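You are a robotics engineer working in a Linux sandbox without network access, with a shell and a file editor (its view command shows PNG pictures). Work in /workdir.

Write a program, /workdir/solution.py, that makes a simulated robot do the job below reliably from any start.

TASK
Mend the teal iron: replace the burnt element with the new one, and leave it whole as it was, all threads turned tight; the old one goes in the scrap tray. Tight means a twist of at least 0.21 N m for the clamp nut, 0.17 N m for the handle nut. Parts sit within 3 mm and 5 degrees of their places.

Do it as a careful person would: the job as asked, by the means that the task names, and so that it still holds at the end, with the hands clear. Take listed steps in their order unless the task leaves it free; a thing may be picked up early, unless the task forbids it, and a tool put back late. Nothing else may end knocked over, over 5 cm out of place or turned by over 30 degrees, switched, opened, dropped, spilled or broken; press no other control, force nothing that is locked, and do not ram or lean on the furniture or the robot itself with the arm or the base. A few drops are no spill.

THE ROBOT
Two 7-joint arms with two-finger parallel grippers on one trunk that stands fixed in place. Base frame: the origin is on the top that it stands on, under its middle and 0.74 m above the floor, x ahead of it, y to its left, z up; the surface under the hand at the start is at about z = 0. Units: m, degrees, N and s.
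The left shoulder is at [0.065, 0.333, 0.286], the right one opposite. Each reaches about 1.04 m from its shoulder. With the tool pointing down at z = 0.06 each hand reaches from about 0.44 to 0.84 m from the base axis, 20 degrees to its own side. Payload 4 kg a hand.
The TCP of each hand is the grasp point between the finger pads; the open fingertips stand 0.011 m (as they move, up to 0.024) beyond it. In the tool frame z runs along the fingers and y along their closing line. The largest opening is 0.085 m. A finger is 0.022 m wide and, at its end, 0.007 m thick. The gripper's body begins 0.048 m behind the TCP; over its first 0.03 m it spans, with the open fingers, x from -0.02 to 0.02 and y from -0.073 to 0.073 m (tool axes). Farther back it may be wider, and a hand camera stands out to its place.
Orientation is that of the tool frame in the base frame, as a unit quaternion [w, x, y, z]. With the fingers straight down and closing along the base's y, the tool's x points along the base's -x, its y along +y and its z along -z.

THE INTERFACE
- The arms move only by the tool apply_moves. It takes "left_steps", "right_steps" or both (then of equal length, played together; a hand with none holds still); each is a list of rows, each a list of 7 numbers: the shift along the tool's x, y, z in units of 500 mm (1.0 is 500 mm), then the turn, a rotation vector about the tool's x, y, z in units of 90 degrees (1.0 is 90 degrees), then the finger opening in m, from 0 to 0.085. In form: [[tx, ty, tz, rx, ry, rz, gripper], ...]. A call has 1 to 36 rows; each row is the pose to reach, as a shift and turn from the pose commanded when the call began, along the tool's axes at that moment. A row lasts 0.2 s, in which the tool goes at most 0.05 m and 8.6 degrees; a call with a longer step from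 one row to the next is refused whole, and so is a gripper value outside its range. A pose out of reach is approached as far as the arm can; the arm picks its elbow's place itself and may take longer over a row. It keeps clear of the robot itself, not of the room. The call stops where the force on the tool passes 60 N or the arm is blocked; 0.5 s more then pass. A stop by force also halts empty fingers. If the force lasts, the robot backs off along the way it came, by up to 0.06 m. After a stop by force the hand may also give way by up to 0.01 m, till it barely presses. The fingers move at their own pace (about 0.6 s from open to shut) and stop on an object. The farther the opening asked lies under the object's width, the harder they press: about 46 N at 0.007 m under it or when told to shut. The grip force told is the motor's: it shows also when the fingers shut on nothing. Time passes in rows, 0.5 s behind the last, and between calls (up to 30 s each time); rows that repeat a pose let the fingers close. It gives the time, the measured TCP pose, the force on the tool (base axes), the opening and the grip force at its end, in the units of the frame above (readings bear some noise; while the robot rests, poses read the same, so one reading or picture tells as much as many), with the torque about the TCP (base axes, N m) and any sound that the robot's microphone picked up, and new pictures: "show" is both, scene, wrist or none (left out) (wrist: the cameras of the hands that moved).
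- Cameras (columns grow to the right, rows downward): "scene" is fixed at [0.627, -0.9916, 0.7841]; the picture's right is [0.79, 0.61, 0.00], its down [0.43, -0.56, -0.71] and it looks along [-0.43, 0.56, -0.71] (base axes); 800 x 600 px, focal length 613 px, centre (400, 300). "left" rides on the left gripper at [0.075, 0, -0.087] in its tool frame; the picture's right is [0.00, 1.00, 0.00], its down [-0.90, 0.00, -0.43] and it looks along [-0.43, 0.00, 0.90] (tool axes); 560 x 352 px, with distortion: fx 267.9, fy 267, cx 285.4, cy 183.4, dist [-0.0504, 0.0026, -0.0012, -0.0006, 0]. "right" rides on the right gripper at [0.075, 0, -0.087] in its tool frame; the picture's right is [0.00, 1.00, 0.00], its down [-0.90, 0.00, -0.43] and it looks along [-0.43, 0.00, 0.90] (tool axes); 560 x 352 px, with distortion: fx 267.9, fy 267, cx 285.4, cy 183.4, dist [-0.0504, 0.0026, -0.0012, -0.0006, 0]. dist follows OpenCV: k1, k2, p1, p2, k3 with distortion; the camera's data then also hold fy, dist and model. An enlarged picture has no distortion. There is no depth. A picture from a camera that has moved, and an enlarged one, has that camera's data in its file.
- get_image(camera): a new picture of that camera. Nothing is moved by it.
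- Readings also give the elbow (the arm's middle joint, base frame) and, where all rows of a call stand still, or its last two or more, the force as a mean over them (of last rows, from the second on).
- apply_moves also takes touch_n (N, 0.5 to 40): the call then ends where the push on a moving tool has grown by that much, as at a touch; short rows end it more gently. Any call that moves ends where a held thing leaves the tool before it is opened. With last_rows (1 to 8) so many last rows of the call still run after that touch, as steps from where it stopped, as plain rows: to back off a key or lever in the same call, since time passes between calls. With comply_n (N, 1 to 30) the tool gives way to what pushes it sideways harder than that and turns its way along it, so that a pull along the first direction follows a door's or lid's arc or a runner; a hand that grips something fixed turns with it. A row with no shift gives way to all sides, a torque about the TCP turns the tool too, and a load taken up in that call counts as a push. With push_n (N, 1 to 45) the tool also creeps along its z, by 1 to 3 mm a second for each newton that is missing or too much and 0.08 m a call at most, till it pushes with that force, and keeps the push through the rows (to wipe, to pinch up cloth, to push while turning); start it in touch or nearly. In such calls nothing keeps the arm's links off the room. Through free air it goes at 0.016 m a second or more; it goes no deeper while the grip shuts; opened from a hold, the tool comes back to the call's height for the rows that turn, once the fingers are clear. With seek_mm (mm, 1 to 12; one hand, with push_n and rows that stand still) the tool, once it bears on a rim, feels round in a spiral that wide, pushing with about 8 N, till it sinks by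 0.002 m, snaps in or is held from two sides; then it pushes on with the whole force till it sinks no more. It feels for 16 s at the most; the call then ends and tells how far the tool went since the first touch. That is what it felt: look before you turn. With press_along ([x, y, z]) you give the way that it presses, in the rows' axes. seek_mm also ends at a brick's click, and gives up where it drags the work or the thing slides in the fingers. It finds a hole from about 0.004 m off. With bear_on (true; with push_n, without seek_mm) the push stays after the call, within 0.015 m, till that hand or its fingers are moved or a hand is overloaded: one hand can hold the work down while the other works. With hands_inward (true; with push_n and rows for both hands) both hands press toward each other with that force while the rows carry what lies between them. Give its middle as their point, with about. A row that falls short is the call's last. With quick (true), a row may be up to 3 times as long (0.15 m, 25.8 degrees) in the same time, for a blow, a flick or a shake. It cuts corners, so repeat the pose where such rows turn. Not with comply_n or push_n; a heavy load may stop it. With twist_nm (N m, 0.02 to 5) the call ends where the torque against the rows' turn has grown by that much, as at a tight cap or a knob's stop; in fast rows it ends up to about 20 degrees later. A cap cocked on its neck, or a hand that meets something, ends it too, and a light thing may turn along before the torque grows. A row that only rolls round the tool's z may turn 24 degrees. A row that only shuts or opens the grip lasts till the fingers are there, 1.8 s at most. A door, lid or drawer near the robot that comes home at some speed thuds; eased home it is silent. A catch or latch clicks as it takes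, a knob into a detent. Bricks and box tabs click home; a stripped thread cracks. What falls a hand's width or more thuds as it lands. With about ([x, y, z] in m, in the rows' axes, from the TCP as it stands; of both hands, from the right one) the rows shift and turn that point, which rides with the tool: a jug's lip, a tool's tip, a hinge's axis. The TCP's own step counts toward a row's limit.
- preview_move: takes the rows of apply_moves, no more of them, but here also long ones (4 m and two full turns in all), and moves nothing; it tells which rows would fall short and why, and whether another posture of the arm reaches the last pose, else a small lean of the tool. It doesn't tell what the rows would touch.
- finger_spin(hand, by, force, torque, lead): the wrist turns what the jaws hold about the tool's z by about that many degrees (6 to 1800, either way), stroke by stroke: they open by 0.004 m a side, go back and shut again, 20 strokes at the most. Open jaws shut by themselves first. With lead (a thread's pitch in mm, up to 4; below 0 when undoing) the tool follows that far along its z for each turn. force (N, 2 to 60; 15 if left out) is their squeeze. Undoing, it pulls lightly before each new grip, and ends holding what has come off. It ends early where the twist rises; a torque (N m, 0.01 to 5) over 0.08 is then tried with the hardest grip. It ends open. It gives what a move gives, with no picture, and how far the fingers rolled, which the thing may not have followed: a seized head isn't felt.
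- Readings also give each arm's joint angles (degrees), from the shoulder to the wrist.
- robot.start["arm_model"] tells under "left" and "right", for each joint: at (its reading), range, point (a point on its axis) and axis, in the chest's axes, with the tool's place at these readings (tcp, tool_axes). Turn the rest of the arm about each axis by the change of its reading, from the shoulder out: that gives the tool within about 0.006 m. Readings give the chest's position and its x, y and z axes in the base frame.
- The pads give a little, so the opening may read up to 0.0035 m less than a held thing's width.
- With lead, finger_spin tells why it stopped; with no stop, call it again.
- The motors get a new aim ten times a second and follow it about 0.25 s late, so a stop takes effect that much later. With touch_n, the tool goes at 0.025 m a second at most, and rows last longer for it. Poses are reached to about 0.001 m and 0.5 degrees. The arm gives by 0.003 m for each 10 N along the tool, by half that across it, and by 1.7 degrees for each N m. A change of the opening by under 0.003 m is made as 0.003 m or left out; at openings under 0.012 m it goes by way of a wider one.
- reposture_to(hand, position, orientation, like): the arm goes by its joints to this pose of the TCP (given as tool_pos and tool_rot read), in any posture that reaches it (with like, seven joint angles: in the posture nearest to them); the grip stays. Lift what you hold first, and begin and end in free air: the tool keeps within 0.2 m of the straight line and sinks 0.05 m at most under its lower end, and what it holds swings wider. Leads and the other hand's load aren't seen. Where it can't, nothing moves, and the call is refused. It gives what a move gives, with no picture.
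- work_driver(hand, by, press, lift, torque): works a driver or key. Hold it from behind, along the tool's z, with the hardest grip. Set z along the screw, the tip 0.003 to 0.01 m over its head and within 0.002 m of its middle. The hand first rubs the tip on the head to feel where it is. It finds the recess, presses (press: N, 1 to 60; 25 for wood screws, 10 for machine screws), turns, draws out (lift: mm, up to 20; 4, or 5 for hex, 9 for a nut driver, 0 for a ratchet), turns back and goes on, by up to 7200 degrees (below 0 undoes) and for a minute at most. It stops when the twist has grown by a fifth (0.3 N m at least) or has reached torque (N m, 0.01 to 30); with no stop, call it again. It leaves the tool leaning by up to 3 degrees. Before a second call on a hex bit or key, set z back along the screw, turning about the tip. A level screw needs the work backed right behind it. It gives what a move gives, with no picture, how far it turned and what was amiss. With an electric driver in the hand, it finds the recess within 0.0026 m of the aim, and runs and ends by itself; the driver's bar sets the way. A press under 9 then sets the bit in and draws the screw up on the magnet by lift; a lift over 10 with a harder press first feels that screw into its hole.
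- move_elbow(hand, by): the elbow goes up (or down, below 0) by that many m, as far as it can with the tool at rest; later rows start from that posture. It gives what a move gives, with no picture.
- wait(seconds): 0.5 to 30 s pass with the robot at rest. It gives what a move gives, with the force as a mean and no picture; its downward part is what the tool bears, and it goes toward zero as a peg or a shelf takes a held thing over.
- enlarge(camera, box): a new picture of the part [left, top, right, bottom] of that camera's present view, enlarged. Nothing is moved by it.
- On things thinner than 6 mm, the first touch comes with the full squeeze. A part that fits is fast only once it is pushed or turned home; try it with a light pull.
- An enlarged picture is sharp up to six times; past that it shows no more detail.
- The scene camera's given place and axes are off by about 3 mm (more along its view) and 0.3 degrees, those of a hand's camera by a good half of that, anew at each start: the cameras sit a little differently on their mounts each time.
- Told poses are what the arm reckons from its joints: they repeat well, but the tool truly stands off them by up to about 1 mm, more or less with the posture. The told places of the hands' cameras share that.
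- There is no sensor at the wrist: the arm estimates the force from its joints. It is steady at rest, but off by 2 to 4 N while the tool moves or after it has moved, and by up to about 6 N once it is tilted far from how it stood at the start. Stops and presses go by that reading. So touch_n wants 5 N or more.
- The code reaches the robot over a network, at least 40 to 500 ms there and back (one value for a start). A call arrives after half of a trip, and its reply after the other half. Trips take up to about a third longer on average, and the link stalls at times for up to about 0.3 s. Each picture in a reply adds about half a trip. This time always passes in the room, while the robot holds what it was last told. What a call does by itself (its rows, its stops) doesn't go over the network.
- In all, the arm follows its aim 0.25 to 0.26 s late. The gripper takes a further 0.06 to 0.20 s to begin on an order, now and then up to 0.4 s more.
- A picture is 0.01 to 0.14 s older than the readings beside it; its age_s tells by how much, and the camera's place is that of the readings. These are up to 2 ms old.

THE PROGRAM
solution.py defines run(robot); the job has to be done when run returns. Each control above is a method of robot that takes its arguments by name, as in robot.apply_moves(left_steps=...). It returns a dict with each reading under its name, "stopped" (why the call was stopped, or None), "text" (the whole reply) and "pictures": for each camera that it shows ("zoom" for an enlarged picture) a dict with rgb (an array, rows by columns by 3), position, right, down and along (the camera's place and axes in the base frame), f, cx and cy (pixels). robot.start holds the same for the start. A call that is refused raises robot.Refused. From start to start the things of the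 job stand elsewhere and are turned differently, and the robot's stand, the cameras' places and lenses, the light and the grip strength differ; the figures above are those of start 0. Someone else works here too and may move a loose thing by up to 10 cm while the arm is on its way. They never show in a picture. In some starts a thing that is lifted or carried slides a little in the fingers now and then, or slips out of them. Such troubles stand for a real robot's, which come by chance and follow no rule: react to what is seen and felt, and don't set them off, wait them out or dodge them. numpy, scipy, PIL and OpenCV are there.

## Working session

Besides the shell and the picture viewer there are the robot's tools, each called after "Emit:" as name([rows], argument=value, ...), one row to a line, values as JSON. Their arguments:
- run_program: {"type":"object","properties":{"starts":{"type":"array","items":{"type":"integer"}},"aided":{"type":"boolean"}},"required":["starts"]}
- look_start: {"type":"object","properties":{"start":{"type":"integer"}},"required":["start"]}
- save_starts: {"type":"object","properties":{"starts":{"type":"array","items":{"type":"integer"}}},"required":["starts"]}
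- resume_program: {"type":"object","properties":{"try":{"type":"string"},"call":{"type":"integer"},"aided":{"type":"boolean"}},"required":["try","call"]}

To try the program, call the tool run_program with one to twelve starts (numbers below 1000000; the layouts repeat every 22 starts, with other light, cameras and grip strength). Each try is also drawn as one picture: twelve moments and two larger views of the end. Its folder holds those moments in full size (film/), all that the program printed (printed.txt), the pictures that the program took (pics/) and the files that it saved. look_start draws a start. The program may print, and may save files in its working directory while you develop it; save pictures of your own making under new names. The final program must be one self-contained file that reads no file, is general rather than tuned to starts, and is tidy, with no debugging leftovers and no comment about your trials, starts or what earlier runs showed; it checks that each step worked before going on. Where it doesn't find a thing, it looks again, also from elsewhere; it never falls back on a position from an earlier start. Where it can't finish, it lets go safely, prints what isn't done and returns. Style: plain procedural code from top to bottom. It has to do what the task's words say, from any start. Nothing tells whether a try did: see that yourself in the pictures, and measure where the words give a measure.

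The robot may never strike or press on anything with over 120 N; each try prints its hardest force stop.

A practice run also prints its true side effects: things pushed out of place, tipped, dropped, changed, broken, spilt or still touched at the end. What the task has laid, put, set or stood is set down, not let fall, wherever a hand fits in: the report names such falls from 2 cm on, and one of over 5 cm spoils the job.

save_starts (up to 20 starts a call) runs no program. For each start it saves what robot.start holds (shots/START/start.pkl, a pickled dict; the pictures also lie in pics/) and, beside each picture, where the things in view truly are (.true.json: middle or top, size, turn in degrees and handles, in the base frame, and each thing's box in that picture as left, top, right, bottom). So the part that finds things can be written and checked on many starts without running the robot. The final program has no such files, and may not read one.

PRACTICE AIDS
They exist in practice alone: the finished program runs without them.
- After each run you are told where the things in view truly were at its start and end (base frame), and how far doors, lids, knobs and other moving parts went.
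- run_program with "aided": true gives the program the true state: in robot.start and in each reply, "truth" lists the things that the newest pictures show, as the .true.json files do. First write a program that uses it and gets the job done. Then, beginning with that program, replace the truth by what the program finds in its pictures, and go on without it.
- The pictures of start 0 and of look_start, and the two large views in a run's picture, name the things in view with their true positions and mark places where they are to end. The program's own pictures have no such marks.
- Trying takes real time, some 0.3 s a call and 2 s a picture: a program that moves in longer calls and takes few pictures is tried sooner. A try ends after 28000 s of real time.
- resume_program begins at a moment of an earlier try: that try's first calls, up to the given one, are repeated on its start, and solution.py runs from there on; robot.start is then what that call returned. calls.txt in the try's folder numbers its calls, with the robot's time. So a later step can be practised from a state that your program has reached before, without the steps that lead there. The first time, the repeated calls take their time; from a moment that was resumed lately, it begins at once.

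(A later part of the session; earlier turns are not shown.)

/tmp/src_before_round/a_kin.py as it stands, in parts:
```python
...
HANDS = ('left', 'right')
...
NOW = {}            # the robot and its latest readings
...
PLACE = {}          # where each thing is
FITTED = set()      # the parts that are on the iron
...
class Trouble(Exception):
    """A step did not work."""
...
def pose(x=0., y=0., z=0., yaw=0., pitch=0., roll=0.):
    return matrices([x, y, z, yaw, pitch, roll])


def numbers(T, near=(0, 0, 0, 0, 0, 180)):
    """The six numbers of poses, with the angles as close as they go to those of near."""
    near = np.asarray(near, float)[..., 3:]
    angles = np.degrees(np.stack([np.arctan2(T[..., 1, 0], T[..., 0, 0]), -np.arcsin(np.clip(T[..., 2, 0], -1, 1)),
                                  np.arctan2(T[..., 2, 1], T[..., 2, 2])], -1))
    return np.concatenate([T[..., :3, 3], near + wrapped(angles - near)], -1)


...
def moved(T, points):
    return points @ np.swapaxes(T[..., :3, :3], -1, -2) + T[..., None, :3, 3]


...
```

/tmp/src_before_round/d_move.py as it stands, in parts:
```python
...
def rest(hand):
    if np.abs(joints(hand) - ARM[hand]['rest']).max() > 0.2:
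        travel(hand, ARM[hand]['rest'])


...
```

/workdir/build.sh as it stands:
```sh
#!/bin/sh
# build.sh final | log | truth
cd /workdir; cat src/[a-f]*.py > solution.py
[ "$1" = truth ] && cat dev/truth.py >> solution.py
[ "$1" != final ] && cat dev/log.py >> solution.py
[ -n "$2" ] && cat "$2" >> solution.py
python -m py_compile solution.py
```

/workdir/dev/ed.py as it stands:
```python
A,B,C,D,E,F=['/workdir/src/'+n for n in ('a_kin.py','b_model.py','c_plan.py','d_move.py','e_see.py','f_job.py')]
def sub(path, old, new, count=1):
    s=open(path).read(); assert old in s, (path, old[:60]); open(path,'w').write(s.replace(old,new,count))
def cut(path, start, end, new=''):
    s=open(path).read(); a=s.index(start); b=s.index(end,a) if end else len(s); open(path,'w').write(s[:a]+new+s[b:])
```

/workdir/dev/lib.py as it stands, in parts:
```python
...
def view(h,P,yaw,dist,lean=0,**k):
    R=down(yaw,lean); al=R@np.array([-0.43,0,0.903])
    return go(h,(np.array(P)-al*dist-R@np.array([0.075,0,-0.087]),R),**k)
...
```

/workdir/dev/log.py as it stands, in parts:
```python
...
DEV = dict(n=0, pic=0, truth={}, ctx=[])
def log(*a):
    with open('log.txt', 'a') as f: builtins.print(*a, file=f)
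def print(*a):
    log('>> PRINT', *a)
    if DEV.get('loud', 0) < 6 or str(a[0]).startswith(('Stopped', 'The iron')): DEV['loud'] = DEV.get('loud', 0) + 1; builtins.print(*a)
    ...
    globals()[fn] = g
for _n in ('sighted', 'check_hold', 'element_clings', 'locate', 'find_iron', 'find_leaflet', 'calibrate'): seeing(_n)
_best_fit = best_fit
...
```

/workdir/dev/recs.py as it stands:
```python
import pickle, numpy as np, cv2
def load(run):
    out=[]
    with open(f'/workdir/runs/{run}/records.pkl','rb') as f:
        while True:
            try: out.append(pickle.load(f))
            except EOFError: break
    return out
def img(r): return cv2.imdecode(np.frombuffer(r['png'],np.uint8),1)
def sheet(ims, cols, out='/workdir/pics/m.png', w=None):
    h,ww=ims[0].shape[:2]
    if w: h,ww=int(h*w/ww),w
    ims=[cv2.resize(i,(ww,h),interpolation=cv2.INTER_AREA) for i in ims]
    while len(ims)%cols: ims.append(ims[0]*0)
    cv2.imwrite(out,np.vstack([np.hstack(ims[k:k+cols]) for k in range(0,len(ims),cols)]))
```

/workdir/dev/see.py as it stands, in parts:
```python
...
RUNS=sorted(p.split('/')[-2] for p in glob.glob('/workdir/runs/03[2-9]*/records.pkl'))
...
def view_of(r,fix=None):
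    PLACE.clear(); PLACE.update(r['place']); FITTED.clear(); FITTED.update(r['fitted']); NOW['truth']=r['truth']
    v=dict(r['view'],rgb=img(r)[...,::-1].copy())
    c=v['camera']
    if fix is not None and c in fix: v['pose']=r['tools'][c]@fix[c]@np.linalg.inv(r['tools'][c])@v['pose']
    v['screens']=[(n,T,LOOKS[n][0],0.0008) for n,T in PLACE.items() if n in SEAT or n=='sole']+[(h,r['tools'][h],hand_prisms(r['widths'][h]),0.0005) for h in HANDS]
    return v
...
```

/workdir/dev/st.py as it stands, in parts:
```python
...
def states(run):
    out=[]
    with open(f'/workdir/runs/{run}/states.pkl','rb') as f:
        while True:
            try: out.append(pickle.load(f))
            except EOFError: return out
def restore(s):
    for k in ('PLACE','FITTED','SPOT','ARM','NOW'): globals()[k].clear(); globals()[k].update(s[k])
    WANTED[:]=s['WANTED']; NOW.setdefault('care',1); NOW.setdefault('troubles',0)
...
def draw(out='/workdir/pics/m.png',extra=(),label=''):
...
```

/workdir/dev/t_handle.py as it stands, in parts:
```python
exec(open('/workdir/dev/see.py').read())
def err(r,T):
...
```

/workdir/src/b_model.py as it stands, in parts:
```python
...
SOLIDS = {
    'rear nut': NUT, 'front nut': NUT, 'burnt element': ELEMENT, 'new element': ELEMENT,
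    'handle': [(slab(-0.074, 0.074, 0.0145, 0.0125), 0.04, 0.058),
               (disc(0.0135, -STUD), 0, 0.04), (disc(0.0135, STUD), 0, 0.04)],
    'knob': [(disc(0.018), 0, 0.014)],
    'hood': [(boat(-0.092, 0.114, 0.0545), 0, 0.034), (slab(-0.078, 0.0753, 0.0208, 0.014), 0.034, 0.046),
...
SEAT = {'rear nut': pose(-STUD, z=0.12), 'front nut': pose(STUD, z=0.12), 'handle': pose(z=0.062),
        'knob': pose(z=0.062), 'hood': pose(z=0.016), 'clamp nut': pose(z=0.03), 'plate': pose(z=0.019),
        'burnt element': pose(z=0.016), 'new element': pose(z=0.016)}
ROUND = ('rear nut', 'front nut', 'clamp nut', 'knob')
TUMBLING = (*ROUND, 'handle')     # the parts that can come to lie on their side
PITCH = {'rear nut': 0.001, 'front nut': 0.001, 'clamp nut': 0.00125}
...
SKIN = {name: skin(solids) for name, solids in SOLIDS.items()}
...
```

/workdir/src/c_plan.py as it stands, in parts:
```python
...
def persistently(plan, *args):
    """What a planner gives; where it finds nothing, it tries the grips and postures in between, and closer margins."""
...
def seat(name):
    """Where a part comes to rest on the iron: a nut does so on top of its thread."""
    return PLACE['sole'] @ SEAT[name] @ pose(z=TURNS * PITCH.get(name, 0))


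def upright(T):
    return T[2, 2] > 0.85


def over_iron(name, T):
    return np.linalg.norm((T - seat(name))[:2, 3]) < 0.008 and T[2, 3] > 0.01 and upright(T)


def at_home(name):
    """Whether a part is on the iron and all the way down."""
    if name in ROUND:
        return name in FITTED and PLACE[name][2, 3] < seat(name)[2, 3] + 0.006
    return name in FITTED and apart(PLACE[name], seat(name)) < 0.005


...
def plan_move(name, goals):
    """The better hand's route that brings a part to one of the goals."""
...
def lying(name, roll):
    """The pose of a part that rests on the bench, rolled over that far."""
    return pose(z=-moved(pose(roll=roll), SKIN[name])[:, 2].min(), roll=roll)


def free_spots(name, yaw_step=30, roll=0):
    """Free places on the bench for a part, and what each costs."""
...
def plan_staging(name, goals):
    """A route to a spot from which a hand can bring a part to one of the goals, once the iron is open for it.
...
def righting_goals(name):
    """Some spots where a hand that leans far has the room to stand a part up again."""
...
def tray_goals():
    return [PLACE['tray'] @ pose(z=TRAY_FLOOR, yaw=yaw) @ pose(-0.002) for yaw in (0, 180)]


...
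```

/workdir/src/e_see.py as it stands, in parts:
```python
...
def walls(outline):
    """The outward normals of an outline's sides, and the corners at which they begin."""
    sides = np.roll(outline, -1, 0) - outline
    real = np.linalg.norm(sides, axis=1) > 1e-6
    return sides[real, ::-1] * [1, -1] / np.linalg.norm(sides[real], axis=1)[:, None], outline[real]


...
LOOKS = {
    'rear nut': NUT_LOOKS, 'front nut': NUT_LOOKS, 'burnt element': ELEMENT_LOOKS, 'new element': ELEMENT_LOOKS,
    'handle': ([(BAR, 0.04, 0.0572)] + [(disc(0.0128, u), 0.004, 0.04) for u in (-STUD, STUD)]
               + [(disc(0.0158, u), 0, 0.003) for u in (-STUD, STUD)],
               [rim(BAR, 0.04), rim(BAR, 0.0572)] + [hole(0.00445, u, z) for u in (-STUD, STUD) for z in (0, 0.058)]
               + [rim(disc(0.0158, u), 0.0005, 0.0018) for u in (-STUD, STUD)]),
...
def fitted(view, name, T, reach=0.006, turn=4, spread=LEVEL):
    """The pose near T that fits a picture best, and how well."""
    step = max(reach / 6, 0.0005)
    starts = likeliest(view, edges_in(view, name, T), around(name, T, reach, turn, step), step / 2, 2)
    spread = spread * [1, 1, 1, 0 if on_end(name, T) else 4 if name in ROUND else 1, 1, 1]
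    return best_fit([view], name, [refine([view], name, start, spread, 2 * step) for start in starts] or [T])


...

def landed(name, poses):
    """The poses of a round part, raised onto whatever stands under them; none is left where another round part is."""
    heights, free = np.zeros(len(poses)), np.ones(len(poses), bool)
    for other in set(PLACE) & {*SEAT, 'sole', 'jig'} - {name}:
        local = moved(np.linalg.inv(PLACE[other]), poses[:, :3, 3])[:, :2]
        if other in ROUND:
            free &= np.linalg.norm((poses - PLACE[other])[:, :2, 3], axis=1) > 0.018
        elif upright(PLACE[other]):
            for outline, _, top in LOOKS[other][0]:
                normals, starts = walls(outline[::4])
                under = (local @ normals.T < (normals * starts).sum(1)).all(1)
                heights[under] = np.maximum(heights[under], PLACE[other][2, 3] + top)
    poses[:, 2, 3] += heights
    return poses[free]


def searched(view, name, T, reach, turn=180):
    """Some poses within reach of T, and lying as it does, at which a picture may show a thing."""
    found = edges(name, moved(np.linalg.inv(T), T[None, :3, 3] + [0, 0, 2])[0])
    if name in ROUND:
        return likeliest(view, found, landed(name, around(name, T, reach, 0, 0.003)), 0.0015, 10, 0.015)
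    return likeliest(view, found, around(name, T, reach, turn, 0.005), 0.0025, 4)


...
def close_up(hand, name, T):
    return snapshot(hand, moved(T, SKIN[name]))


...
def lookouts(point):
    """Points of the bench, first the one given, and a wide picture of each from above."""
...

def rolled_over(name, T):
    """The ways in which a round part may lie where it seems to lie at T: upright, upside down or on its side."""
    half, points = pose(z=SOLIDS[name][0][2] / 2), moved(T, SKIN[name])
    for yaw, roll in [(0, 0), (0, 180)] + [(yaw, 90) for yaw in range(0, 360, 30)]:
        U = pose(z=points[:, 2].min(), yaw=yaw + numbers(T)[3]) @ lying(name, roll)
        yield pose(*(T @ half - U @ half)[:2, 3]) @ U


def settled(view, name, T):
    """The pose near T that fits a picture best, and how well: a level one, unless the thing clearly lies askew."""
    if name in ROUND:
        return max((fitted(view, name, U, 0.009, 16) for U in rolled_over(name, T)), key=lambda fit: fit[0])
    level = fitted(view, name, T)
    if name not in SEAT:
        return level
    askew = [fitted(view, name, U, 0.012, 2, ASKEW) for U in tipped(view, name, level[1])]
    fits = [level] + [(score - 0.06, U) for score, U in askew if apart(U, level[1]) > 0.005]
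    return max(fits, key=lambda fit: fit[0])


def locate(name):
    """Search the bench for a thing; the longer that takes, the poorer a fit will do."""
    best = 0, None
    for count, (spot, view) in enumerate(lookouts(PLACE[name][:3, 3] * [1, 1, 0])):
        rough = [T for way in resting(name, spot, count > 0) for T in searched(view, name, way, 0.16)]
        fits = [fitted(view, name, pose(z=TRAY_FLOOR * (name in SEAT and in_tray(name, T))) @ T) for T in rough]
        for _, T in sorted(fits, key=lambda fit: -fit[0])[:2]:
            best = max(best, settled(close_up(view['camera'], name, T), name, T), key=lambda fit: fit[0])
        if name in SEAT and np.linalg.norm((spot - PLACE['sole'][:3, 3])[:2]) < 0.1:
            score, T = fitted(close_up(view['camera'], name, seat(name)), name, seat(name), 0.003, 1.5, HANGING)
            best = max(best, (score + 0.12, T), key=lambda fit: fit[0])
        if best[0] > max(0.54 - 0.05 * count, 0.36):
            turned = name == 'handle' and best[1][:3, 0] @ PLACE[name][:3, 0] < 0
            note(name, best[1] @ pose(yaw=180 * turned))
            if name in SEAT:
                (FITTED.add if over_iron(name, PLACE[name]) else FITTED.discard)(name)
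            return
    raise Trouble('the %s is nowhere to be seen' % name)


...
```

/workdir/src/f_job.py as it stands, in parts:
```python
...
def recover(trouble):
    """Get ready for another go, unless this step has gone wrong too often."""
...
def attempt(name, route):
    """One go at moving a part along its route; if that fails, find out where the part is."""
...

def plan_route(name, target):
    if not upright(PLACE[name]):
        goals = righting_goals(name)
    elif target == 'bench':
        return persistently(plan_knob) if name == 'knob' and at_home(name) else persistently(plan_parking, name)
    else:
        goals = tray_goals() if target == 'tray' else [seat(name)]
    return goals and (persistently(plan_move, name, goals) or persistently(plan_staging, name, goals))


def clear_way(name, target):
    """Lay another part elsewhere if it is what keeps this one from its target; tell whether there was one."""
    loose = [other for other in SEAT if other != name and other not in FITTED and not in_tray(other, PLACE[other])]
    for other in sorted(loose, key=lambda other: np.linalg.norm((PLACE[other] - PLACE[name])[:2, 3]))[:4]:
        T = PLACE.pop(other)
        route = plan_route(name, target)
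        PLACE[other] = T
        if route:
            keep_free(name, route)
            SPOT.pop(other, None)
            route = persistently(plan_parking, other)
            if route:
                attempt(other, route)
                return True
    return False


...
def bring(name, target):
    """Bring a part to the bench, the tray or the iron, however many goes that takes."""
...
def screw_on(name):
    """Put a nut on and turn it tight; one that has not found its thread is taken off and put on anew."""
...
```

View /workdir/pics/m.png

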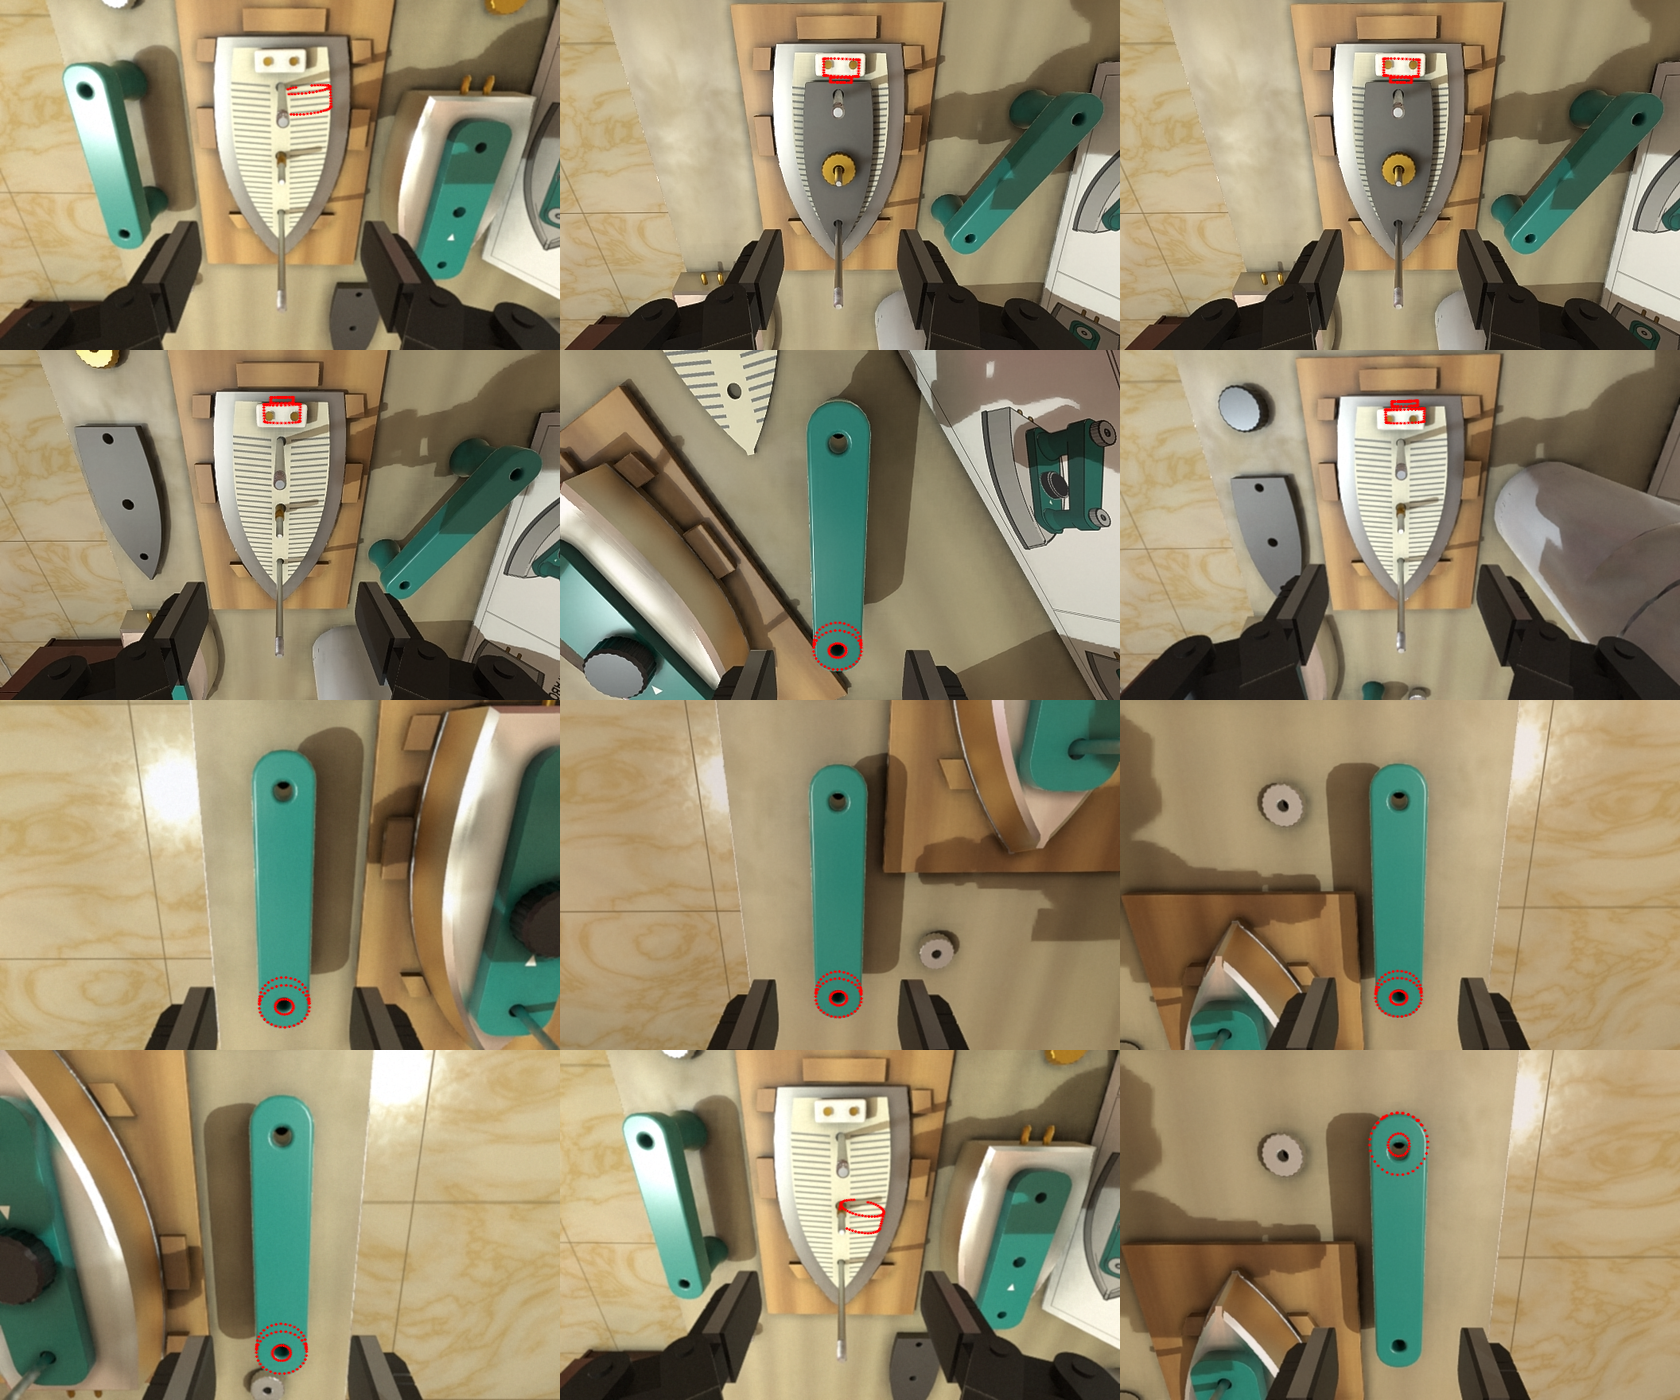

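```bash
cd /workdir && cat > /tmp/e7.py <<'E'
exec(open('/workdir/dev/ed.py').read())
cut(E,'def landed(','def searched(','''def landed(name, poses):
    """A round part's poses, raised onto whatever lies under them, but for the parts that are too narrow to rest on."""
    heights, free = np.zeros(len(poses)), np.ones(len(poses), bool)
    for other in {*SEAT, 'sole', 'jig'} - {name}:
        if other in TUMBLING:
            free &= cKDTree(moved(PLACE[other], SKIN[other])[:, :2]).query(poses[:, :2, 3])[0] > 0.009
            continue
        local = moved(np.linalg.inv(PLACE[other]), poses[:, :3, 3])[:, :2]
        for outline, _, top in LOOKS[other][0]:
            normals, starts = walls(outline)
            under = (local @ normals.T < (normals * starts).sum(1)).all(1)
            heights[under] = np.maximum(heights[under], PLACE[other][2, 3] + top)
    poses[:, 2, 3] += heights
    return poses[free]


''')
cut(E,'def rolled_over(','def settled(','''def rolled_over(view, name, T):
    """The fits of a round part near T: upright, upside down and, if it is low down, on its side in every direction."""
    half, floor = pose(z=SOLIDS[name][0][2] / 2), moved(T, SKIN[name])[:, 2].min()
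    ways = [(0, 0), (0, 180)] + [(yaw, 90) for yaw in range(0, 360, 30) if floor < 0.012]
    poses = [pose(z=floor, yaw=yaw + numbers(T)[3]) @ lying(name, roll) for yaw, roll in ways]
    return [fitted(view, name, pose(*(T @ half - U @ half)[:2, 3]) @ U, 0.009, 16) for U in poses]


''')
sub(E,"        return max((fitted(view, name, U, 0.009, 16) for U in rolled_over(name, T)), key=lambda fit: fit[0])","        return max(rolled_over(view, name, T), key=lambda fit: fit[0])")
sub(E,'''def locate(name):''','''def examine(name):
    """Look at a loose round part from three sides, to be sure which way round it lies."""
    T = PLACE[name]
    views = (close_up(view['camera'], name, T) for _, view in itertools.islice(lookouts(T[:3, 3]), 3))
    ways = list(zip(*[rolled_over(view, name, T) for view in views]))
    scores = [np.mean([score for score, _ in fits]) for fits in ways]
    PLACE[name] = max(ways[np.argmax(scores)], key=lambda fit: fit[0])[1]


def locate(name):''')
sub(E,"sorted(fits, key=lambda fit: -fit[0])[:2]:","sorted(fits, key=lambda fit: -fit[0])[:3 if name in ROUND else 2]:")
sub(E,'''                (FITTED.add if over_iron(name, PLACE[name]) else FITTED.discard)(name)
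            return''','''                (FITTED.add if over_iron(name, PLACE[name]) else FITTED.discard)(name)
            if name in ROUND and name not in FITTED:
                examine(name)
            return''')
sub('/workdir/dev/log.py',"for _n in ('sighted', 'check_hold',","""_rolled_over = rolled_over
def rolled_over(*a):
    r = _rolled_over(*a); log('   ways', DEV['pic'], np.round([f[0] for f in r], 2).tolist()); return r
for _n in ('examine', 'sighted', 'check_hold',""")
E
python /tmp/e7.py; cat > dev/x_flip2.py <<'E'

def experiment():
    for name in ('rear nut', 'clamp nut', 'knob'): PLACE[name] = PLACE[name] @ pose(yaw=-30)
    NOW['troubles'] = 0
    for name in ('rear nut', 'clamp nut', 'knob'): locate(name)
    for name in ('rear nut', 'clamp nut', 'knob'):
        for _ in range(4):
            if PLACE[name][2, 2] < -0.85: break
            spots, cost = free_spots(name, 60, 180); goals = list(spots[np.argsort(cost)[::37][:60]])
            route = plan_move(name, goals) or plan_staging(name, goals)
            log('route', name, route and route['keys'][[1, 5]].round(3))
            if not route: break
            attempt(name, route)
        examine(name)
    rest('left'); rest('right')
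    recover(Trouble('TEST'))
E
python dev/mkresume.py 043_start58 free_hands - -1 dev/x_flip2.py 2>&1 | tail -3; ls runs/043_start58; tail -2 runs/043_start58/calls.txt
```

```text
    start=pickle.load(open(f'/workdir/runs/{run}/start.pkl','rb'))
                      ~~~~^^^^^^^^^^^^^^^^^^^^^^^^^^^^^^^^^^^^^^^
FileNotFoundError: [Errno 2] No such file or directory: '/workdir/runs/043_start58/start.pkl'
calls.txt
film
film.png
log.txt
pics
printed.txt
records.pkl
solution.py
states.pkl
398 1328.5 s enlarge
399 1334.4 s reposture_to
```

```bash
cd /workdir && sed -i "s|start=pickle.load(open(f'/workdir/runs/{run}/start.pkl','rb'))|import glob; start=pickle.load(open(sorted(glob.glob(f'/workdir/runs/*_{run.split(\"_\")[1]}/start.pkl'))[-1],'rb'))|" dev/mkresume.py && python dev/mkresume.py 043_start58 free_hands - -1 dev/x_flip2.py
```

```text
[399]
resume at call 399
```

Emit:
resume_program(try="043_start58", call=399, aided=true)

```text
start 58: the program ran to its end; ended at 1987 s after 238 calls; force stops 0; side effects: none; picture: runs/044_start58/film.png
truly, at the start (base frame, m): new element middle [0.344, -0.024, 0.012], turned -153.0 degrees; iron hood middle [0.486, -0.275, 0.039], turned 135.0 degrees; iron handle middle [0.489, -0.278, 0.091], turned 135.0 degrees; heat knob middle [0.489, -0.278, 0.069], turned 135.0 degrees; handle nut middle [0.529, -0.318, 0.127], turned 135.0 degrees; handle nut middle [0.449, -0.238, 0.127], turned 135.0 degrees; scrap tray top [0.629, -0.431, 0.004], turned 126.0 degrees; leaflet middle [0.353, -0.568, 0.133], turned 146.0 degrees; soleplate middle [0.481, -0.27, 0.07], turned 135.0 degrees; scrap tray middle [0.629, -0.431, 0.011], turned 126.0 degrees; blue reel middle [0.261, 0.091,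 0.021], turned -45.0 degrees; reel pin middle [0.205, -0.057, 0.044], turned -45.0 degrees; yellow reel middle [0.208, 0.038, 0.021], turned -45.0 degrees
truly, at the end (base frame, m): 
Trying again, as the clamp nut has slipped out of the fingers.
Trying again, as TEST.
```

```bash
cd /workdir && grep -vE "^[0-9]+ \[" runs/044_start58/log.txt | sed 's/scores \[[^]]*\]//' | cut -c1-200
```

```text
   ways 2 [0.28, 0.24, 0.34, 0.32, 0.31, 0.32, 0.23, 0.25, 0.44, 0.45, 0.22, 0.3, 0.23, 0.17]
   ways 3 [0.24, 0.28, 0.49, 0.34, 0.13, 0.24, 0.19, 0.15, 0.36, 0.19, 0.29, 0.33, 0.33, 0.22]
   ways 4 [0.29, 0.29]
   ways 6 [0.28, 0.33, 0.41, 0.1, 0.18, 0.31, 0.18, 0.14, 0.25, 0.14, 0.13, 0.2, 0.23, 0.14]
   ways 7 [0.37, 0.36]
   ways 8 [0.15, 0.14, 0.25, 0.29, 0.11, 0.19, 0.19, 0.07, 0.2, 0.2, 0.1, 0.2, 0.19, 0.28]
   ways 10 [0.28, 0.3, 0.36, 0.35, 0.13, 0.33, 0.22, 0.15, 0.44, 0.44, 0.24, 0.29, 0.27, 0.12]
   ways 11 [0.24, 0.27, 0.49, 0.35, 0.15, 0.23, 0.21, 0.12, 0.38, 0.21, 0.29, 0.3, 0.31, 0.24]
   ways 12 [0.28, 0.27]
   ways 14 [0.24, 0.26, 0.49, 0.31, 0.18, 0.22, 0.21, 0.24, 0.38, 0.21, 0.26, 0.28, 0.25, 0.2]
   ways 16 [0.29, 0.28, 0.37, 0.1, 0.18, 0.31, 0.22, 0.1, 0.22, 0.08, 0.12, 0.24, 0.17, 0.12]
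   ways 18 [0.22, 0.25, 0.49, 0.27, 0.16, 0.21, 0.16, 0.21, 0.35, 0.16, 0.25, 0.28, 0.17, 0.17]
@@ examine rear nut #18 8s None  [   0.5075   -0.0997    0.0123 -162.2832    0.       90.    ] moved 0.6 err [-0.6  2.  -0.7] yaw 0.0 tilt 90
@@ locate rear nut #18 31s None  [   0.5075   -0.0997    0.0123 -162.2832    0.       90.    ] moved 5.1 err [-0.6  2.  -0.7] yaw 0.0 tilt 90
   ways 20 [0.26, 0.22, 0.51, 0.22, 0.22, 0.2, 0.12, 0.16, 0.3, 0.23, 0.15, 0.16, 0.1, 0.33]
   ways 21 [0.17, 0.18, 0.19, 0.1, 0.1, 0.11, 0.09, 0.14, 0.11, 0.13, 0.11, 0.07, 0.14, 0.21]
   ways 22 [0.2, 0.14]
   ways 24 [0.35, 0.27, 0.54, 0.17, 0.13, 0.14, 0.14, 0.25, 0.33, 0.15, 0.15, 0.15, 0.14, 0.19]
   ways 25 [0.21, 0.21, 0.19, 0.09, 0.07, 0.06, 0.12, 0.18, 0.15, 0.18, 0.16, 0.08, 0.09, 0.18]
   ways 26 [0.17, 0.15]
   ways 28 [0.34, 0.24, 0.46, 0.14, 0.1, 0.13, 0.11, 0.17, 0.3, 0.14, 0.1, 0.15, 0.06, 0.16]
   ways 30 [0.24, 0.24, 0.49, 0.19, 0.16, 0.19, 0.18, 0.23, 0.42, 0.27, 0.1, 0.15, 0.1, 0.31]
   ways 32 [0.19, 0.16, 0.44, 0.17, 0.09, 0.1, 0.13, 0.28, 0.47, 0.2, 0.13, 0.13, 0.11, 0.16]
@@ examine clamp nut #32 9s None  [  0.1881  -0.2152   0.014  135.3207   0.      90.    ] moved 1.4 err [-0.3  1.4 -0. ] yaw 0.0 tilt 90
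@@ locate clamp nut #32 26s None  [  0.1881  -0.2152   0.014  135.3207   0.      90.    ] moved 7.4 err [-0.3  1.4 -0. ] yaw 0.0 tilt 90
   ways 34 [0.28, 0.31, 0.61, 0.16, 0.2, 0.21, 0.18, 0.18, 0.57, 0.2, 0.24, 0.22, 0.13, 0.16]
   ways 35 [0.29, 0.24]
   ways 36 [0.27, 0.2]
   ways 38 [0.28, 0.25, 0.58, 0.17, 0.17, 0.17, 0.13, 0.11, 0.5, 0.17, 0.22, 0.21, 0.11, 0.13]
   ways 40 [0.3, 0.25, 0.56, 0.3, 0.05, 0.2, 0.12, 0.16, 0.46, 0.27, 0.06, 0.17, 0.12, 0.25]
   ways 42 [0.28, 0.26, 0.57, 0.17, 0.16, 0.18, 0.12, 0.1, 0.49, 0.16, 0.22, 0.22, 0.12, 0.16]
@@ examine knob #42 8s None  [   0.4042   -0.1477    0.018  -164.7666    0.       90.    ] moved 0.7 err [ 0.3  1.1 -0. ] yaw 0.0 tilt 90
@@ locate knob #42 13s None  [   0.4042   -0.1477    0.018  -164.7666    0.       90.    ] moved 2.5 err [ 0.3  1.1 -0. ] yaw 0.0 tilt 90
route rear nut [[   0.502   -0.081    0.028  -72.283  -17.     180.   ]
 [   0.375   -0.141    0.028 -174.936  -17.     180.   ]]
## [1528] attempt rear nut
## [1528] approach rear nut
@@ sighted rear nut #43 0s True  [   0.5073   -0.1       0.0123 -162.5735    0.       90.    ] moved 0.7 err [-0.8  1.6 -0.7] yaw 0.0 tilt 90
## [1548] lift rear nut
@@ check_hold rear nut #43 0s False  [ 0.3553 -0.1427  0.0586 95.2048 -0.0736 89.8086] moved 241.2 err [-1.8  1.  -0.3] yaw 0.0 tilt 90
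## [1555] lay_down rear nut right
@@ sighted rear nut #44 0s True  [ 0.3573 -0.1422  0.0123 92.9841  0.     90.    ] moved 4.4 err [0.3 1.1 0.3] yaw 0.0 tilt 90
route rear nut [[  0.344  -0.143   0.027   2.984 -45.    180.   ]
 [  0.327  -0.104   0.027 -14.936  45.    180.   ]]
## [1563] attempt rear nut
## [1563] approach rear nut
@@ sighted rear nut #45 0s True  [ 0.3561 -0.142   0.0123 93.3866  0.     90.    ] moved 1.7 err [-1.   1.4  0.3] yaw 0.0 tilt 90
## [1591] lift rear nut
@@ check_hold rear nut #45 0s False  [  0.3125  -0.1002   0.0606  75.083    0.3218 179.9131] moved 90.5 err [-0.5  0.8  1.6] yaw 0.0 tilt 179
## [1598] lay_down rear nut left
@@ sighted rear nut #46 0s True  [   0.3141   -0.1006    0.014    75.0637    0.     -180.    ] moved 1.4 
   ways 48 [0.62, 0.62, 0.25, 0.2, 0.2, 0.16, 0.26, 0.21, 0.17, 0.18, 0.16, 0.18, 0.2, 0.22]
   ways 50 [0.59, 0.66, 0.22, 0.23, 0.18, 0.23, 0.22, 0.25, 0.24, 0.22, 0.21, 0.19, 0.16, 0.17]
   ways 52 [0.6, 0.6, 0.24, 0.27, 0.19, 0.18, 0.29, 0.22, 0.17, 0.15, 0.14, 0.19, 0.21, 0.22]
@@ examine rear nut #52 9s None  [   0.3132   -0.0996    0.014    75.0637    0.     -180.    ] moved 1.3 
route clamp nut [[  0.206  -0.197   0.028  45.321  37.    180.   ]
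 [  0.444  -0.068   0.028  45.064  37.    180.   ]]
## [1634] attempt clamp nut
## [1634] approach clamp nut
@@ sighted clamp nut #53 0s True  [  0.1886  -0.216    0.014  133.6902   0.      90.    ] moved 2.1 
## [1657] lift clamp nut
>> PRINT Trying again, as the clamp nut has slipped out of the fingers.
## [1658] free_hands
   ways 55 [0.23, 0.22, 0.5, 0.14, 0.12, 0.13, 0.12, 0.28, 0.29, 0.07, 0.06, 0.12, 0.13, 0.51]
   ways 56 [0.16, 0.17, 0.2, 0.11, 0.09, 0.13, 0.08, 0.13, 0.13, 0.12, 0.09, 0.08, 0.08, 0.2]
   ways 57 [0.18, 0.11, 0.1, 0.11, 0.18, 0.17, 0.1, 0.1, 0.1, 0.16, 0.12, 0.11, 0.13, 0.13]
   ways 59 [0.34, 0.21, 0.51, 0.1, 0.13, 0.12, 0.06, 0.42, 0.39, 0.1, 0.14, 0.14, 0.1, 0.49]
   ways 60 [0.22, 0.21, 0.15, 0.11, 0.09, 0.07, 0.13, 0.15, 0.14, 0.16, 0.16, 0.07, 0.08, 0.18]
   ways 61 [0.24, 0.2, 0.28, 0.13, 0.16, 0.2, 0.24, 0.23, 0.26, 0.06, 0.12, 0.17, 0.11, 0.12]
   ways 63 [0.22, 0.2, 0.49, 0.14, 0.09, 0.12, 0.08, 0.4, 0.44, 0.14, 0.12, 0.16, 0.12, 0.49]
   ways 65 [0.21, 0.16, 0.49, 0.15, 0.08, 0.1, 0.03, 0.17, 0.5, 0.32, 0.08, 0.11, 0.1, 0.35]
   ways 67 [0.24, 0.22, 0.47, 0.36, 0.08, 0.12, 0.1, 0.36, 0.43, 0.15, 0.16, 0.16, 0.1, 0.12]
@@ examine clamp nut #67 9s None  [  0.1833  -0.2179   0.014  120.6329   0.      90.    ] moved 0.9 
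@@ locate clamp nut #67 28s None  [  0.1833  -0.2179   0.014  120.6329   0.      90.    ] moved 28.9 
route clamp nut [[  0.205  -0.205   0.028  30.633  37.    180.   ]
 [  0.444  -0.068   0.028  45.064  37.    180.   ]]
## [1729] attempt clamp nut
## [1729] approach clamp nut
@@ sighted clamp nut #68 0s True  [  0.1839  -0.219    0.014  122.1352   0.      90.    ] moved 2.1 
## [1758] lift clamp nut
@@ check_hold clamp nut #68 0s False  [  0.4257  -0.0861   0.0611 134.8406  -0.1914  90.1438] moved 292.8 
## [1764] lay_down clamp nut right
@@ sighted clamp nut #69 0s True  [  0.4276  -0.0877   0.014  134.3693   0.      90.    ] moved 2.7 
route clamp nut [[   0.42    -0.095    0.028 -135.631   30.     180.   ]
 [   0.436   -0.076    0.023 -134.936  -60.     180.   ]]
## [1772] attempt clamp nut
## [1772] approach clamp nut
@@ sighted clamp nut #70 0s True  [  0.4278  -0.0874   0.014  137.5645   0.      90.    ] moved 3.7 
## [1792] lift clamp nut
@@ check_hold clamp nut #70 0s False  [   0.4257   -0.0868    0.0609  134.9923    0.2759 -179.7655] moved 47.4 
## [1799] lay_down clamp nut left
@@ sighted clamp nut #71 0s True  [   0.426    -0.0853    0.013   135.0637    0.     -180.    ] moved 1.0 
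   ways 73 [0.68, 0.68, 0.14, 0.27, 0.19, 0.18, 0.21, 0.17, 0.23, 0.23, 0.22, 0.22, 0.21, 0.22]
   ways 75 [0.66, 0.69, 0.21, 0.23, 0.23, 0.22, 0.2, 0.21, 0.18, 0.18, 0.2, 0.19, 0.21, 0.14]
   ways 77 [0.68, 0.67, 0.15, 0.29, 0.18, 0.19, 0.21, 0.16, 0.26, 0.23, 0.21, 0.21, 0.22, 0.22]
@@ examine clamp nut #77 8s None  [   0.4261   -0.0855    0.013   135.0637    0.     -180.    ] moved 0.3 
route knob [[  0.398  -0.125   0.028 -74.767 -30.    180.   ]
 [  0.443  -0.419   0.028 -34.936 -30.    180.   ]]
## [1844] attempt knob
## [1844] approach knob
@@ sighted knob #78 0s True  [   0.4007   -0.1487    0.018  -164.8751    0.       90.    ] moved 3.7 
## [1871] lift knob
@@ check_hold knob #78 0s False  [   0.4616   -0.4329    0.1129 -125.0961   -0.1011   90.0574] moved 342.1 
## [1880] lay_down knob right
@@ sighted knob #79 0s True  [   0.4644   -0.4331    0.018  -121.03      0.       90.    ] moved 6.9 
route knob [[  0.475  -0.439   0.026 -31.03   45.    180.   ]
 [  0.608  -0.587   0.026 -74.936 -45.    180.   ]]
## [1890] attempt knob
## [1890] approach knob
@@ sighted knob #80 0s True  [   0.4616   -0.4323    0.018  -125.3382    0.       90.    ] moved 7.3 
route knob [[  0.472  -0.439   0.026 144.662 -45.    180.   ]
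 [  0.608  -0.587   0.026 105.064  45.    180.   ]]
## [1898] attempt knob
## [1898] approach knob
@@ sighted knob #81 0s True  [   0.4631   -0.4321    0.018  -125.3195    0.       90.    ] moved 1.5 
## [1919] lift knob
@@ check_hold knob #81 0s False  [   0.611    -0.5952    0.0651 -164.6971    0.0227  179.79  ] moved 264.6 
## [1928] lay_down knob right
@@ sighted knob #82 0s True  [   0.611    -0.5954    0.014  -164.9363    0.     -180.    ] moved 0.8 
   ways 84 [0.63, 0.61, 0.16, 0.17, 0.18, 0.1, 0.22, 0.14, 0.14, 0.18, 0.18, 0.1, 0.1, 0.15]
   ways 86 [0.5, 0.54, 0.11, 0.13, 0.18, 0.15, 0.21, 0.21, 0.13, 0.15, 0.25, 0.14, 0.15, 0.19]
   ways 88 [0.64, 0.68, 0.18, 0.22, 0.22, 0.13, 0.22, 0.12, 0.18, 0.19, 0.2, 0.14, 0.13, 0.17]
@@ examine knob #88 7s None  [   0.61     -0.594     0.014  -164.9363    0.     -180.    ] moved 1.8 
>> PRINT Trying again, as TEST.
## [1987] free_hands
```

```bash
cd /workdir && grep -B9 -A3 "clamp nut has slipped" runs/044_start58/log.txt | cut -c1-300; cat > /tmp/v5.py <<'E'
exec(open('/workdir/dev/see.py').read())
import collections
D=collections.defaultdict(list); E=collections.defaultdict(list)
def two(v,name,T):
    floor=0; half=pose(z=SOLIDS[name][0][2]/2)
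    return [fitted(v,name,pose(*(T@half-U@half)[:2,3])@U,0.009,16)[0] for U in (lying(name,0),lying(name,180))]
for run in RUNS[::2]+['041_start52','041_start63','042_start55','042_start60','042_start61','042_start66']:
  for r in load(run):
    if r['kind'] in('sighted','locate') and r['name'] in ROUND and r['place'][r['name']][2,3]<0.003 and r['view']['f']>600:
        v=view_of(r); name=r['name']; a,b=two(v,name,PLACE[name])
        if a>0.4: D[name.replace('rear ','').replace('front ','')].append((a,b-a))
for k,v in D.items(): v=np.array(v); print(k,len(v),'upright score',np.percentile(v[:,0],[0,5,50,100]),'flipped minus upright',np.percentile(v[:,1],[0,50,90,97,100]))
R=load('044_start58'); sheet([img(R[i-1]) for i in (48,50,52,73,75,77,84,86,88)],3)
E
python /tmp/v5.py
```

```text
515 [1643] l repos0 {'like': [-10.0, 0.0, 0.0, 55.0, 0.0, 100.0, 0.0]} p[0.4419, 0.3952, 0.6061] a[10.0, -25.0, 179.9] F[0.5, -1.8, 0.2] T0.23 w0.0851 q[-3, 0, 7, 56, 0, 100, 0]  
516 [1646] r repos0 {'like': [44.0, 26.0, -0.0, 115.0, 1.0, 76.0, 1.0]} p[0.2058, -0.1975, 0.1696] a[45.3, 37.0, 179.8] F[0.1, -1.7, 2.8] T-0.06 w0.038 q[42, 26, -2, 115, 2, 76, 0]  
517 [1648] r apply1  p[0.2061, -0.1974, 0.1698] a[45.2, 36.8, 179.8] F[0.1, -1.6, 2.8] T-0.07 w0.0412 q[42, 26, -2, 115, 2, 76, 0]  
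@@ sighted clamp nut #53 0s True scores [0.51] [  0.1886  -0.216    0.014  133.6902   0.      90.    ] moved 2.1 
519 [1649] r apply1  p[0.2072, -0.1985, 0.1697] a[43.4, 37.0, 179.8] F[-0.2, -0.1, 1.6] T-0.01 w0.0412 q[42, 26, -1, 115, 1, 76, 0]  
520 [1656] r apply8 {'touch_n': 6} p[0.2067, -0.1989, 0.0277] a[43.4, 37.0, 179.8] F[-1.2, -1.8, 2.8] T0.11 w0.0412 q[42, 46, 0, 119, 1, 52, 0]  
521 [1657] r apply1  p[0.2068, -0.1988, 0.0279] a[43.4, 36.9, 179.7] F[-1.1, -1.9, 2.9] T0.11 w0.0271 q[42, 46, 0, 119, 1, 52, 0]  
## [1657] lift clamp nut
522 [1658] r apply3 {'touch_n': 10} p[0.2071, -0.1989, 0.0493] a[43.4, 36.9, 179.7] F[-1.1, -1.0, 0.1] T-0.22 w0.0 q[42, 43, 0, 119, 1, 55, 0] row 2 (right hand): the held thing left the tool 
>> PRINT Trying again, as the clamp nut has slipped out of the fingers.
## [1658] free_hands
523 [1660] r apply1  p[0.207, -0.199, 0.0495] a[43.4, 36.9, 179.7] F[-1.0, -0.7, 0.1] T-0.25 w0.012 q[42, 43, 0, 119, 1, 55, 0]  
524 [1662] r apply7  p[0.207, -0.1987, 0.1704] a[43.3, 36.7, 179.8] F[-1.0, -1.3, -0.2] T-0.2 w0.012 q[42, 26, -1, 115, 1, 76, 0]  
nut 44 upright score [0.51 0.54 0.66 0.74] flipped minus upright [-0.31 -0.29 -0.26 -0.22 -0.21]
knob 24 upright score [0.55 0.57 0.68 0.8 ] flipped minus upright [-0.31 -0.12 -0.07 -0.06 -0.05]
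clamp nut 30 upright score [0.63 0.64 0.69 0.73] flipped minus upright [-0.37 -0.34 -0.3  -0.27 -0.26]
```

View /workdir/pics/m.png

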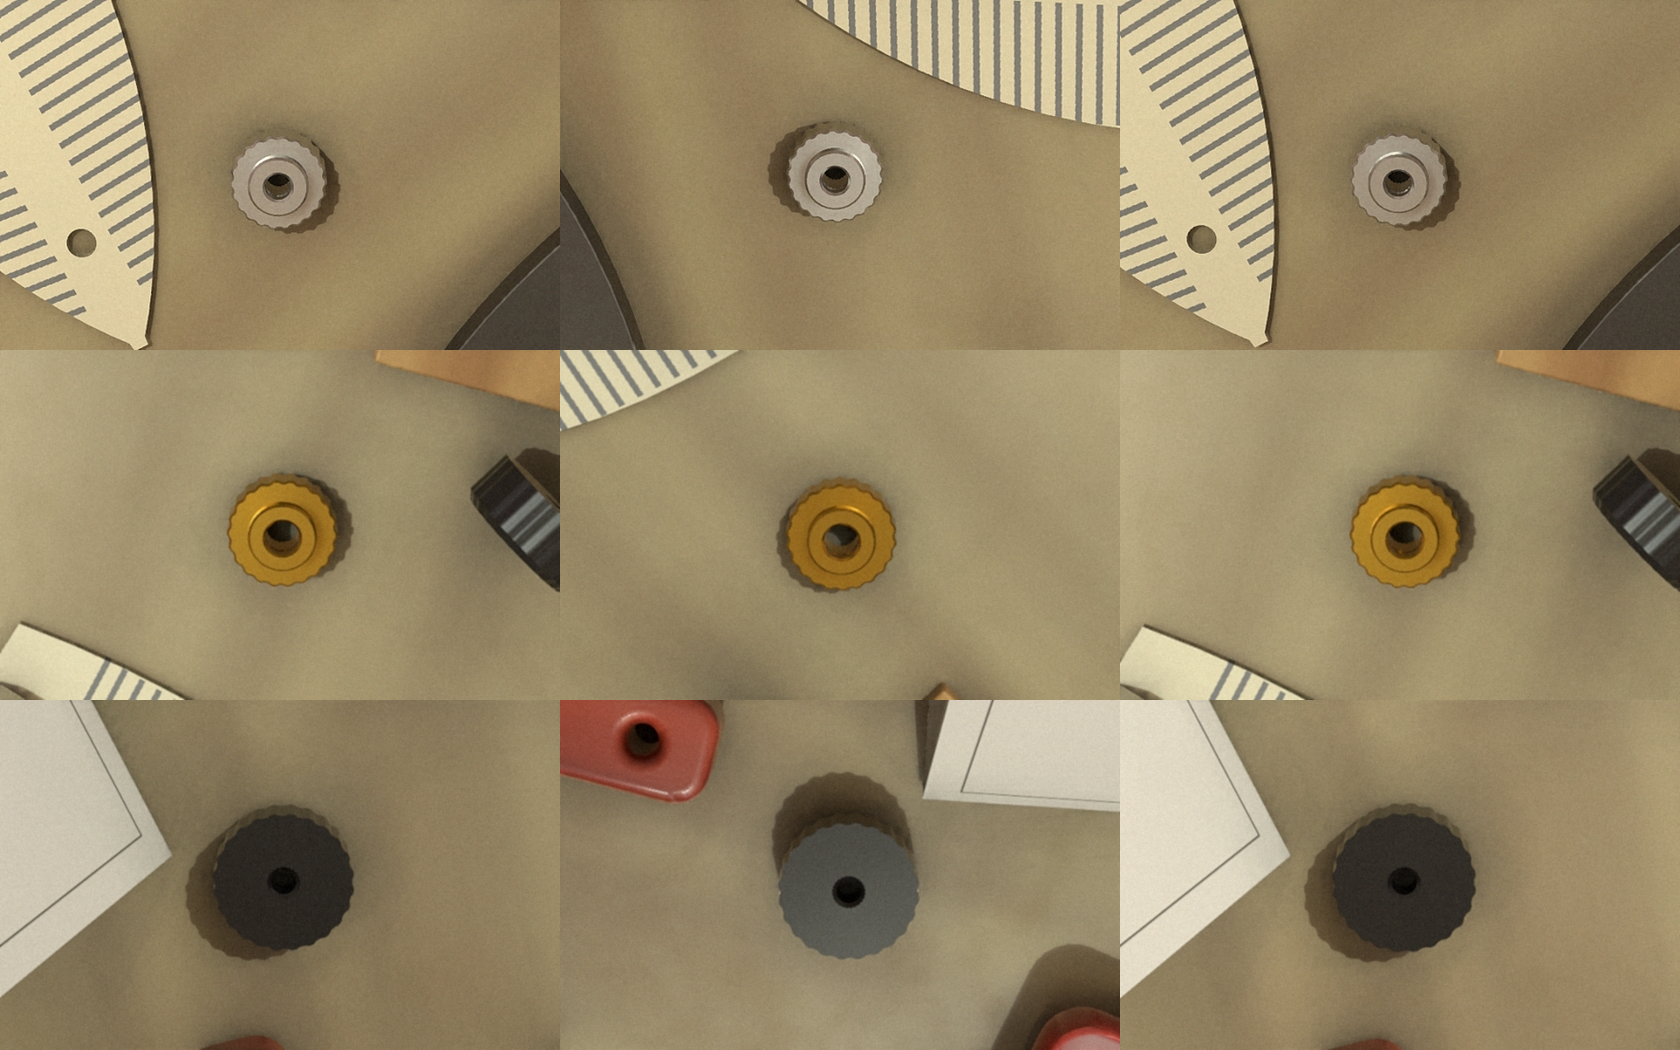

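```bash
cd /workdir && cat > /tmp/e8.py <<'E'
exec(open('/workdir/dev/ed.py').read())
sub(E,'''    scores = [np.mean([score for score, _ in fits]) for fits in ways]
''','''    scores = [np.mean([score for score, _ in fits]) for fits in ways]
    scores[1] *= 1.07       # a bottom has all the edges of a top and more, so one that fits about as well is one
''')
cut(F,'def plan_route(','def clear_way(','''def plan_route(name, target):
    """A route to the target or to a stop on the way; a part that has fallen over is stood up first."""
    if not upright(PLACE[name]):
        goals = righting_goals(name)
    elif target == 'bench':
        return persistently(plan_knob) if name == 'knob' and at_home(name) else persistently(plan_parking, name)
    else:
        goals = tray_goals() if target == 'tray' else [seat(name)]
    for spin in [0, 90, 45, 90] if name in ROUND and PLACE[name][2, 2] < -0.85 else [0]:
        PLACE[name] = PLACE[name] @ pose(yaw=spin)
        route = goals and (persistently(plan_move, name, goals) or persistently(plan_staging, name, goals))
        if route:
            return route
    return None


''')
E
python /tmp/e8.py; cat > /tmp/t1.py <<'E'
exec(open('/workdir/dev/st.py').read())
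s=states('044_start58')[-1]; restore(s); NOW['troubles']=0; draw()
for name in ('rear nut','clamp nut','knob'):
  for k in range(3):
    t=time.time(); r=plan_route(name,'bench' if not upright(PLACE[name]) else 'iron'); print(name,'route',round(time.time()-t), r and (r['hand'],r['keys'][[1,5]].round(3).tolist(), numbers(r['goal'])))
    if not r: break
    PLACE[name]=r['goal']
    if upright(PLACE[name]): break
E
python /tmp/t1.py
```

```text
rear nut route 25 ('right', [[0.327, -0.103, 0.027, -14.936, 45.0, 180.0], [0.368, -0.142, 0.027, -174.936, -45.0, 180.0]], array([  0.355,  -0.143,   0.012, -84.936,   0.   ,  90.   ]))
rear nut route 1 ('left', [[0.327, -0.145, 0.025, 5.064, -53.0, 180.0], [0.128, -0.255, 0.028, 5.064, 37.0, 180.0]], array([  0.115,  -0.256,   0.   , -84.936,   0.   ,   0.   ]))
clamp nut route 8 ('right', [[0.433, -0.079, 0.028, 45.064, 30.0, 180.0], [0.417, -0.074, 0.023, -54.936, -60.0, 180.0]], array([ 0.426, -0.086,  0.014, 35.064,  0.   , 90.   ]))
clamp nut route 1 ('right', [[0.44, -0.107, 0.028, -54.936, 37.0, 180.0], [0.474, -0.075, 0.025, -54.936, -53.0, 180.0]], array([ 0.482, -0.086,  0.   , 35.064,  0.   ,  0.   ]))
knob route 13 ('right', [[0.608, -0.586, 0.026, -74.936, -45.0, 180.0], [0.361, -0.12, 0.026, -94.936, 45.0, 180.0]], array([  0.362,  -0.108,   0.018, 175.064,   0.   ,  90.   ]))
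knob route 1 ('right', [[0.364, -0.082, 0.026, -94.936, -45.0, 180.0], [0.311, -0.128, 0.026, -49.936, 45.0, 180.0]], array([   0.306,   -0.122,    0.   , -139.936,    0.   ,    0.   ]))
```

```bash
cd /workdir && cat > dev/x_rest.py <<'E'

def experiment():
    NOW['troubles'] = 0
    for name in ('rear nut', 'clamp nut', 'knob'):
        PLACE[name] = pose(*PLACE[name][:2, 3] + [0.03, 0.02]); locate(name)
    bring('burnt element', 'tray')
    for name in ['new element'] + list(SEAT)[:7][::-1]:
        screw_on(name) if name in PITCH else bring(name, 'iron')
    for hand in HANDS: rest(hand)
    print('The iron is mended.')
E
python dev/mkresume.py 044_start58 free_hands - -1 dev/x_rest.py; tail -1 runs/044_start58/calls.txt
```

```text
[522, 637]
resume at call 637
637 1987.4 s reposture_to
```

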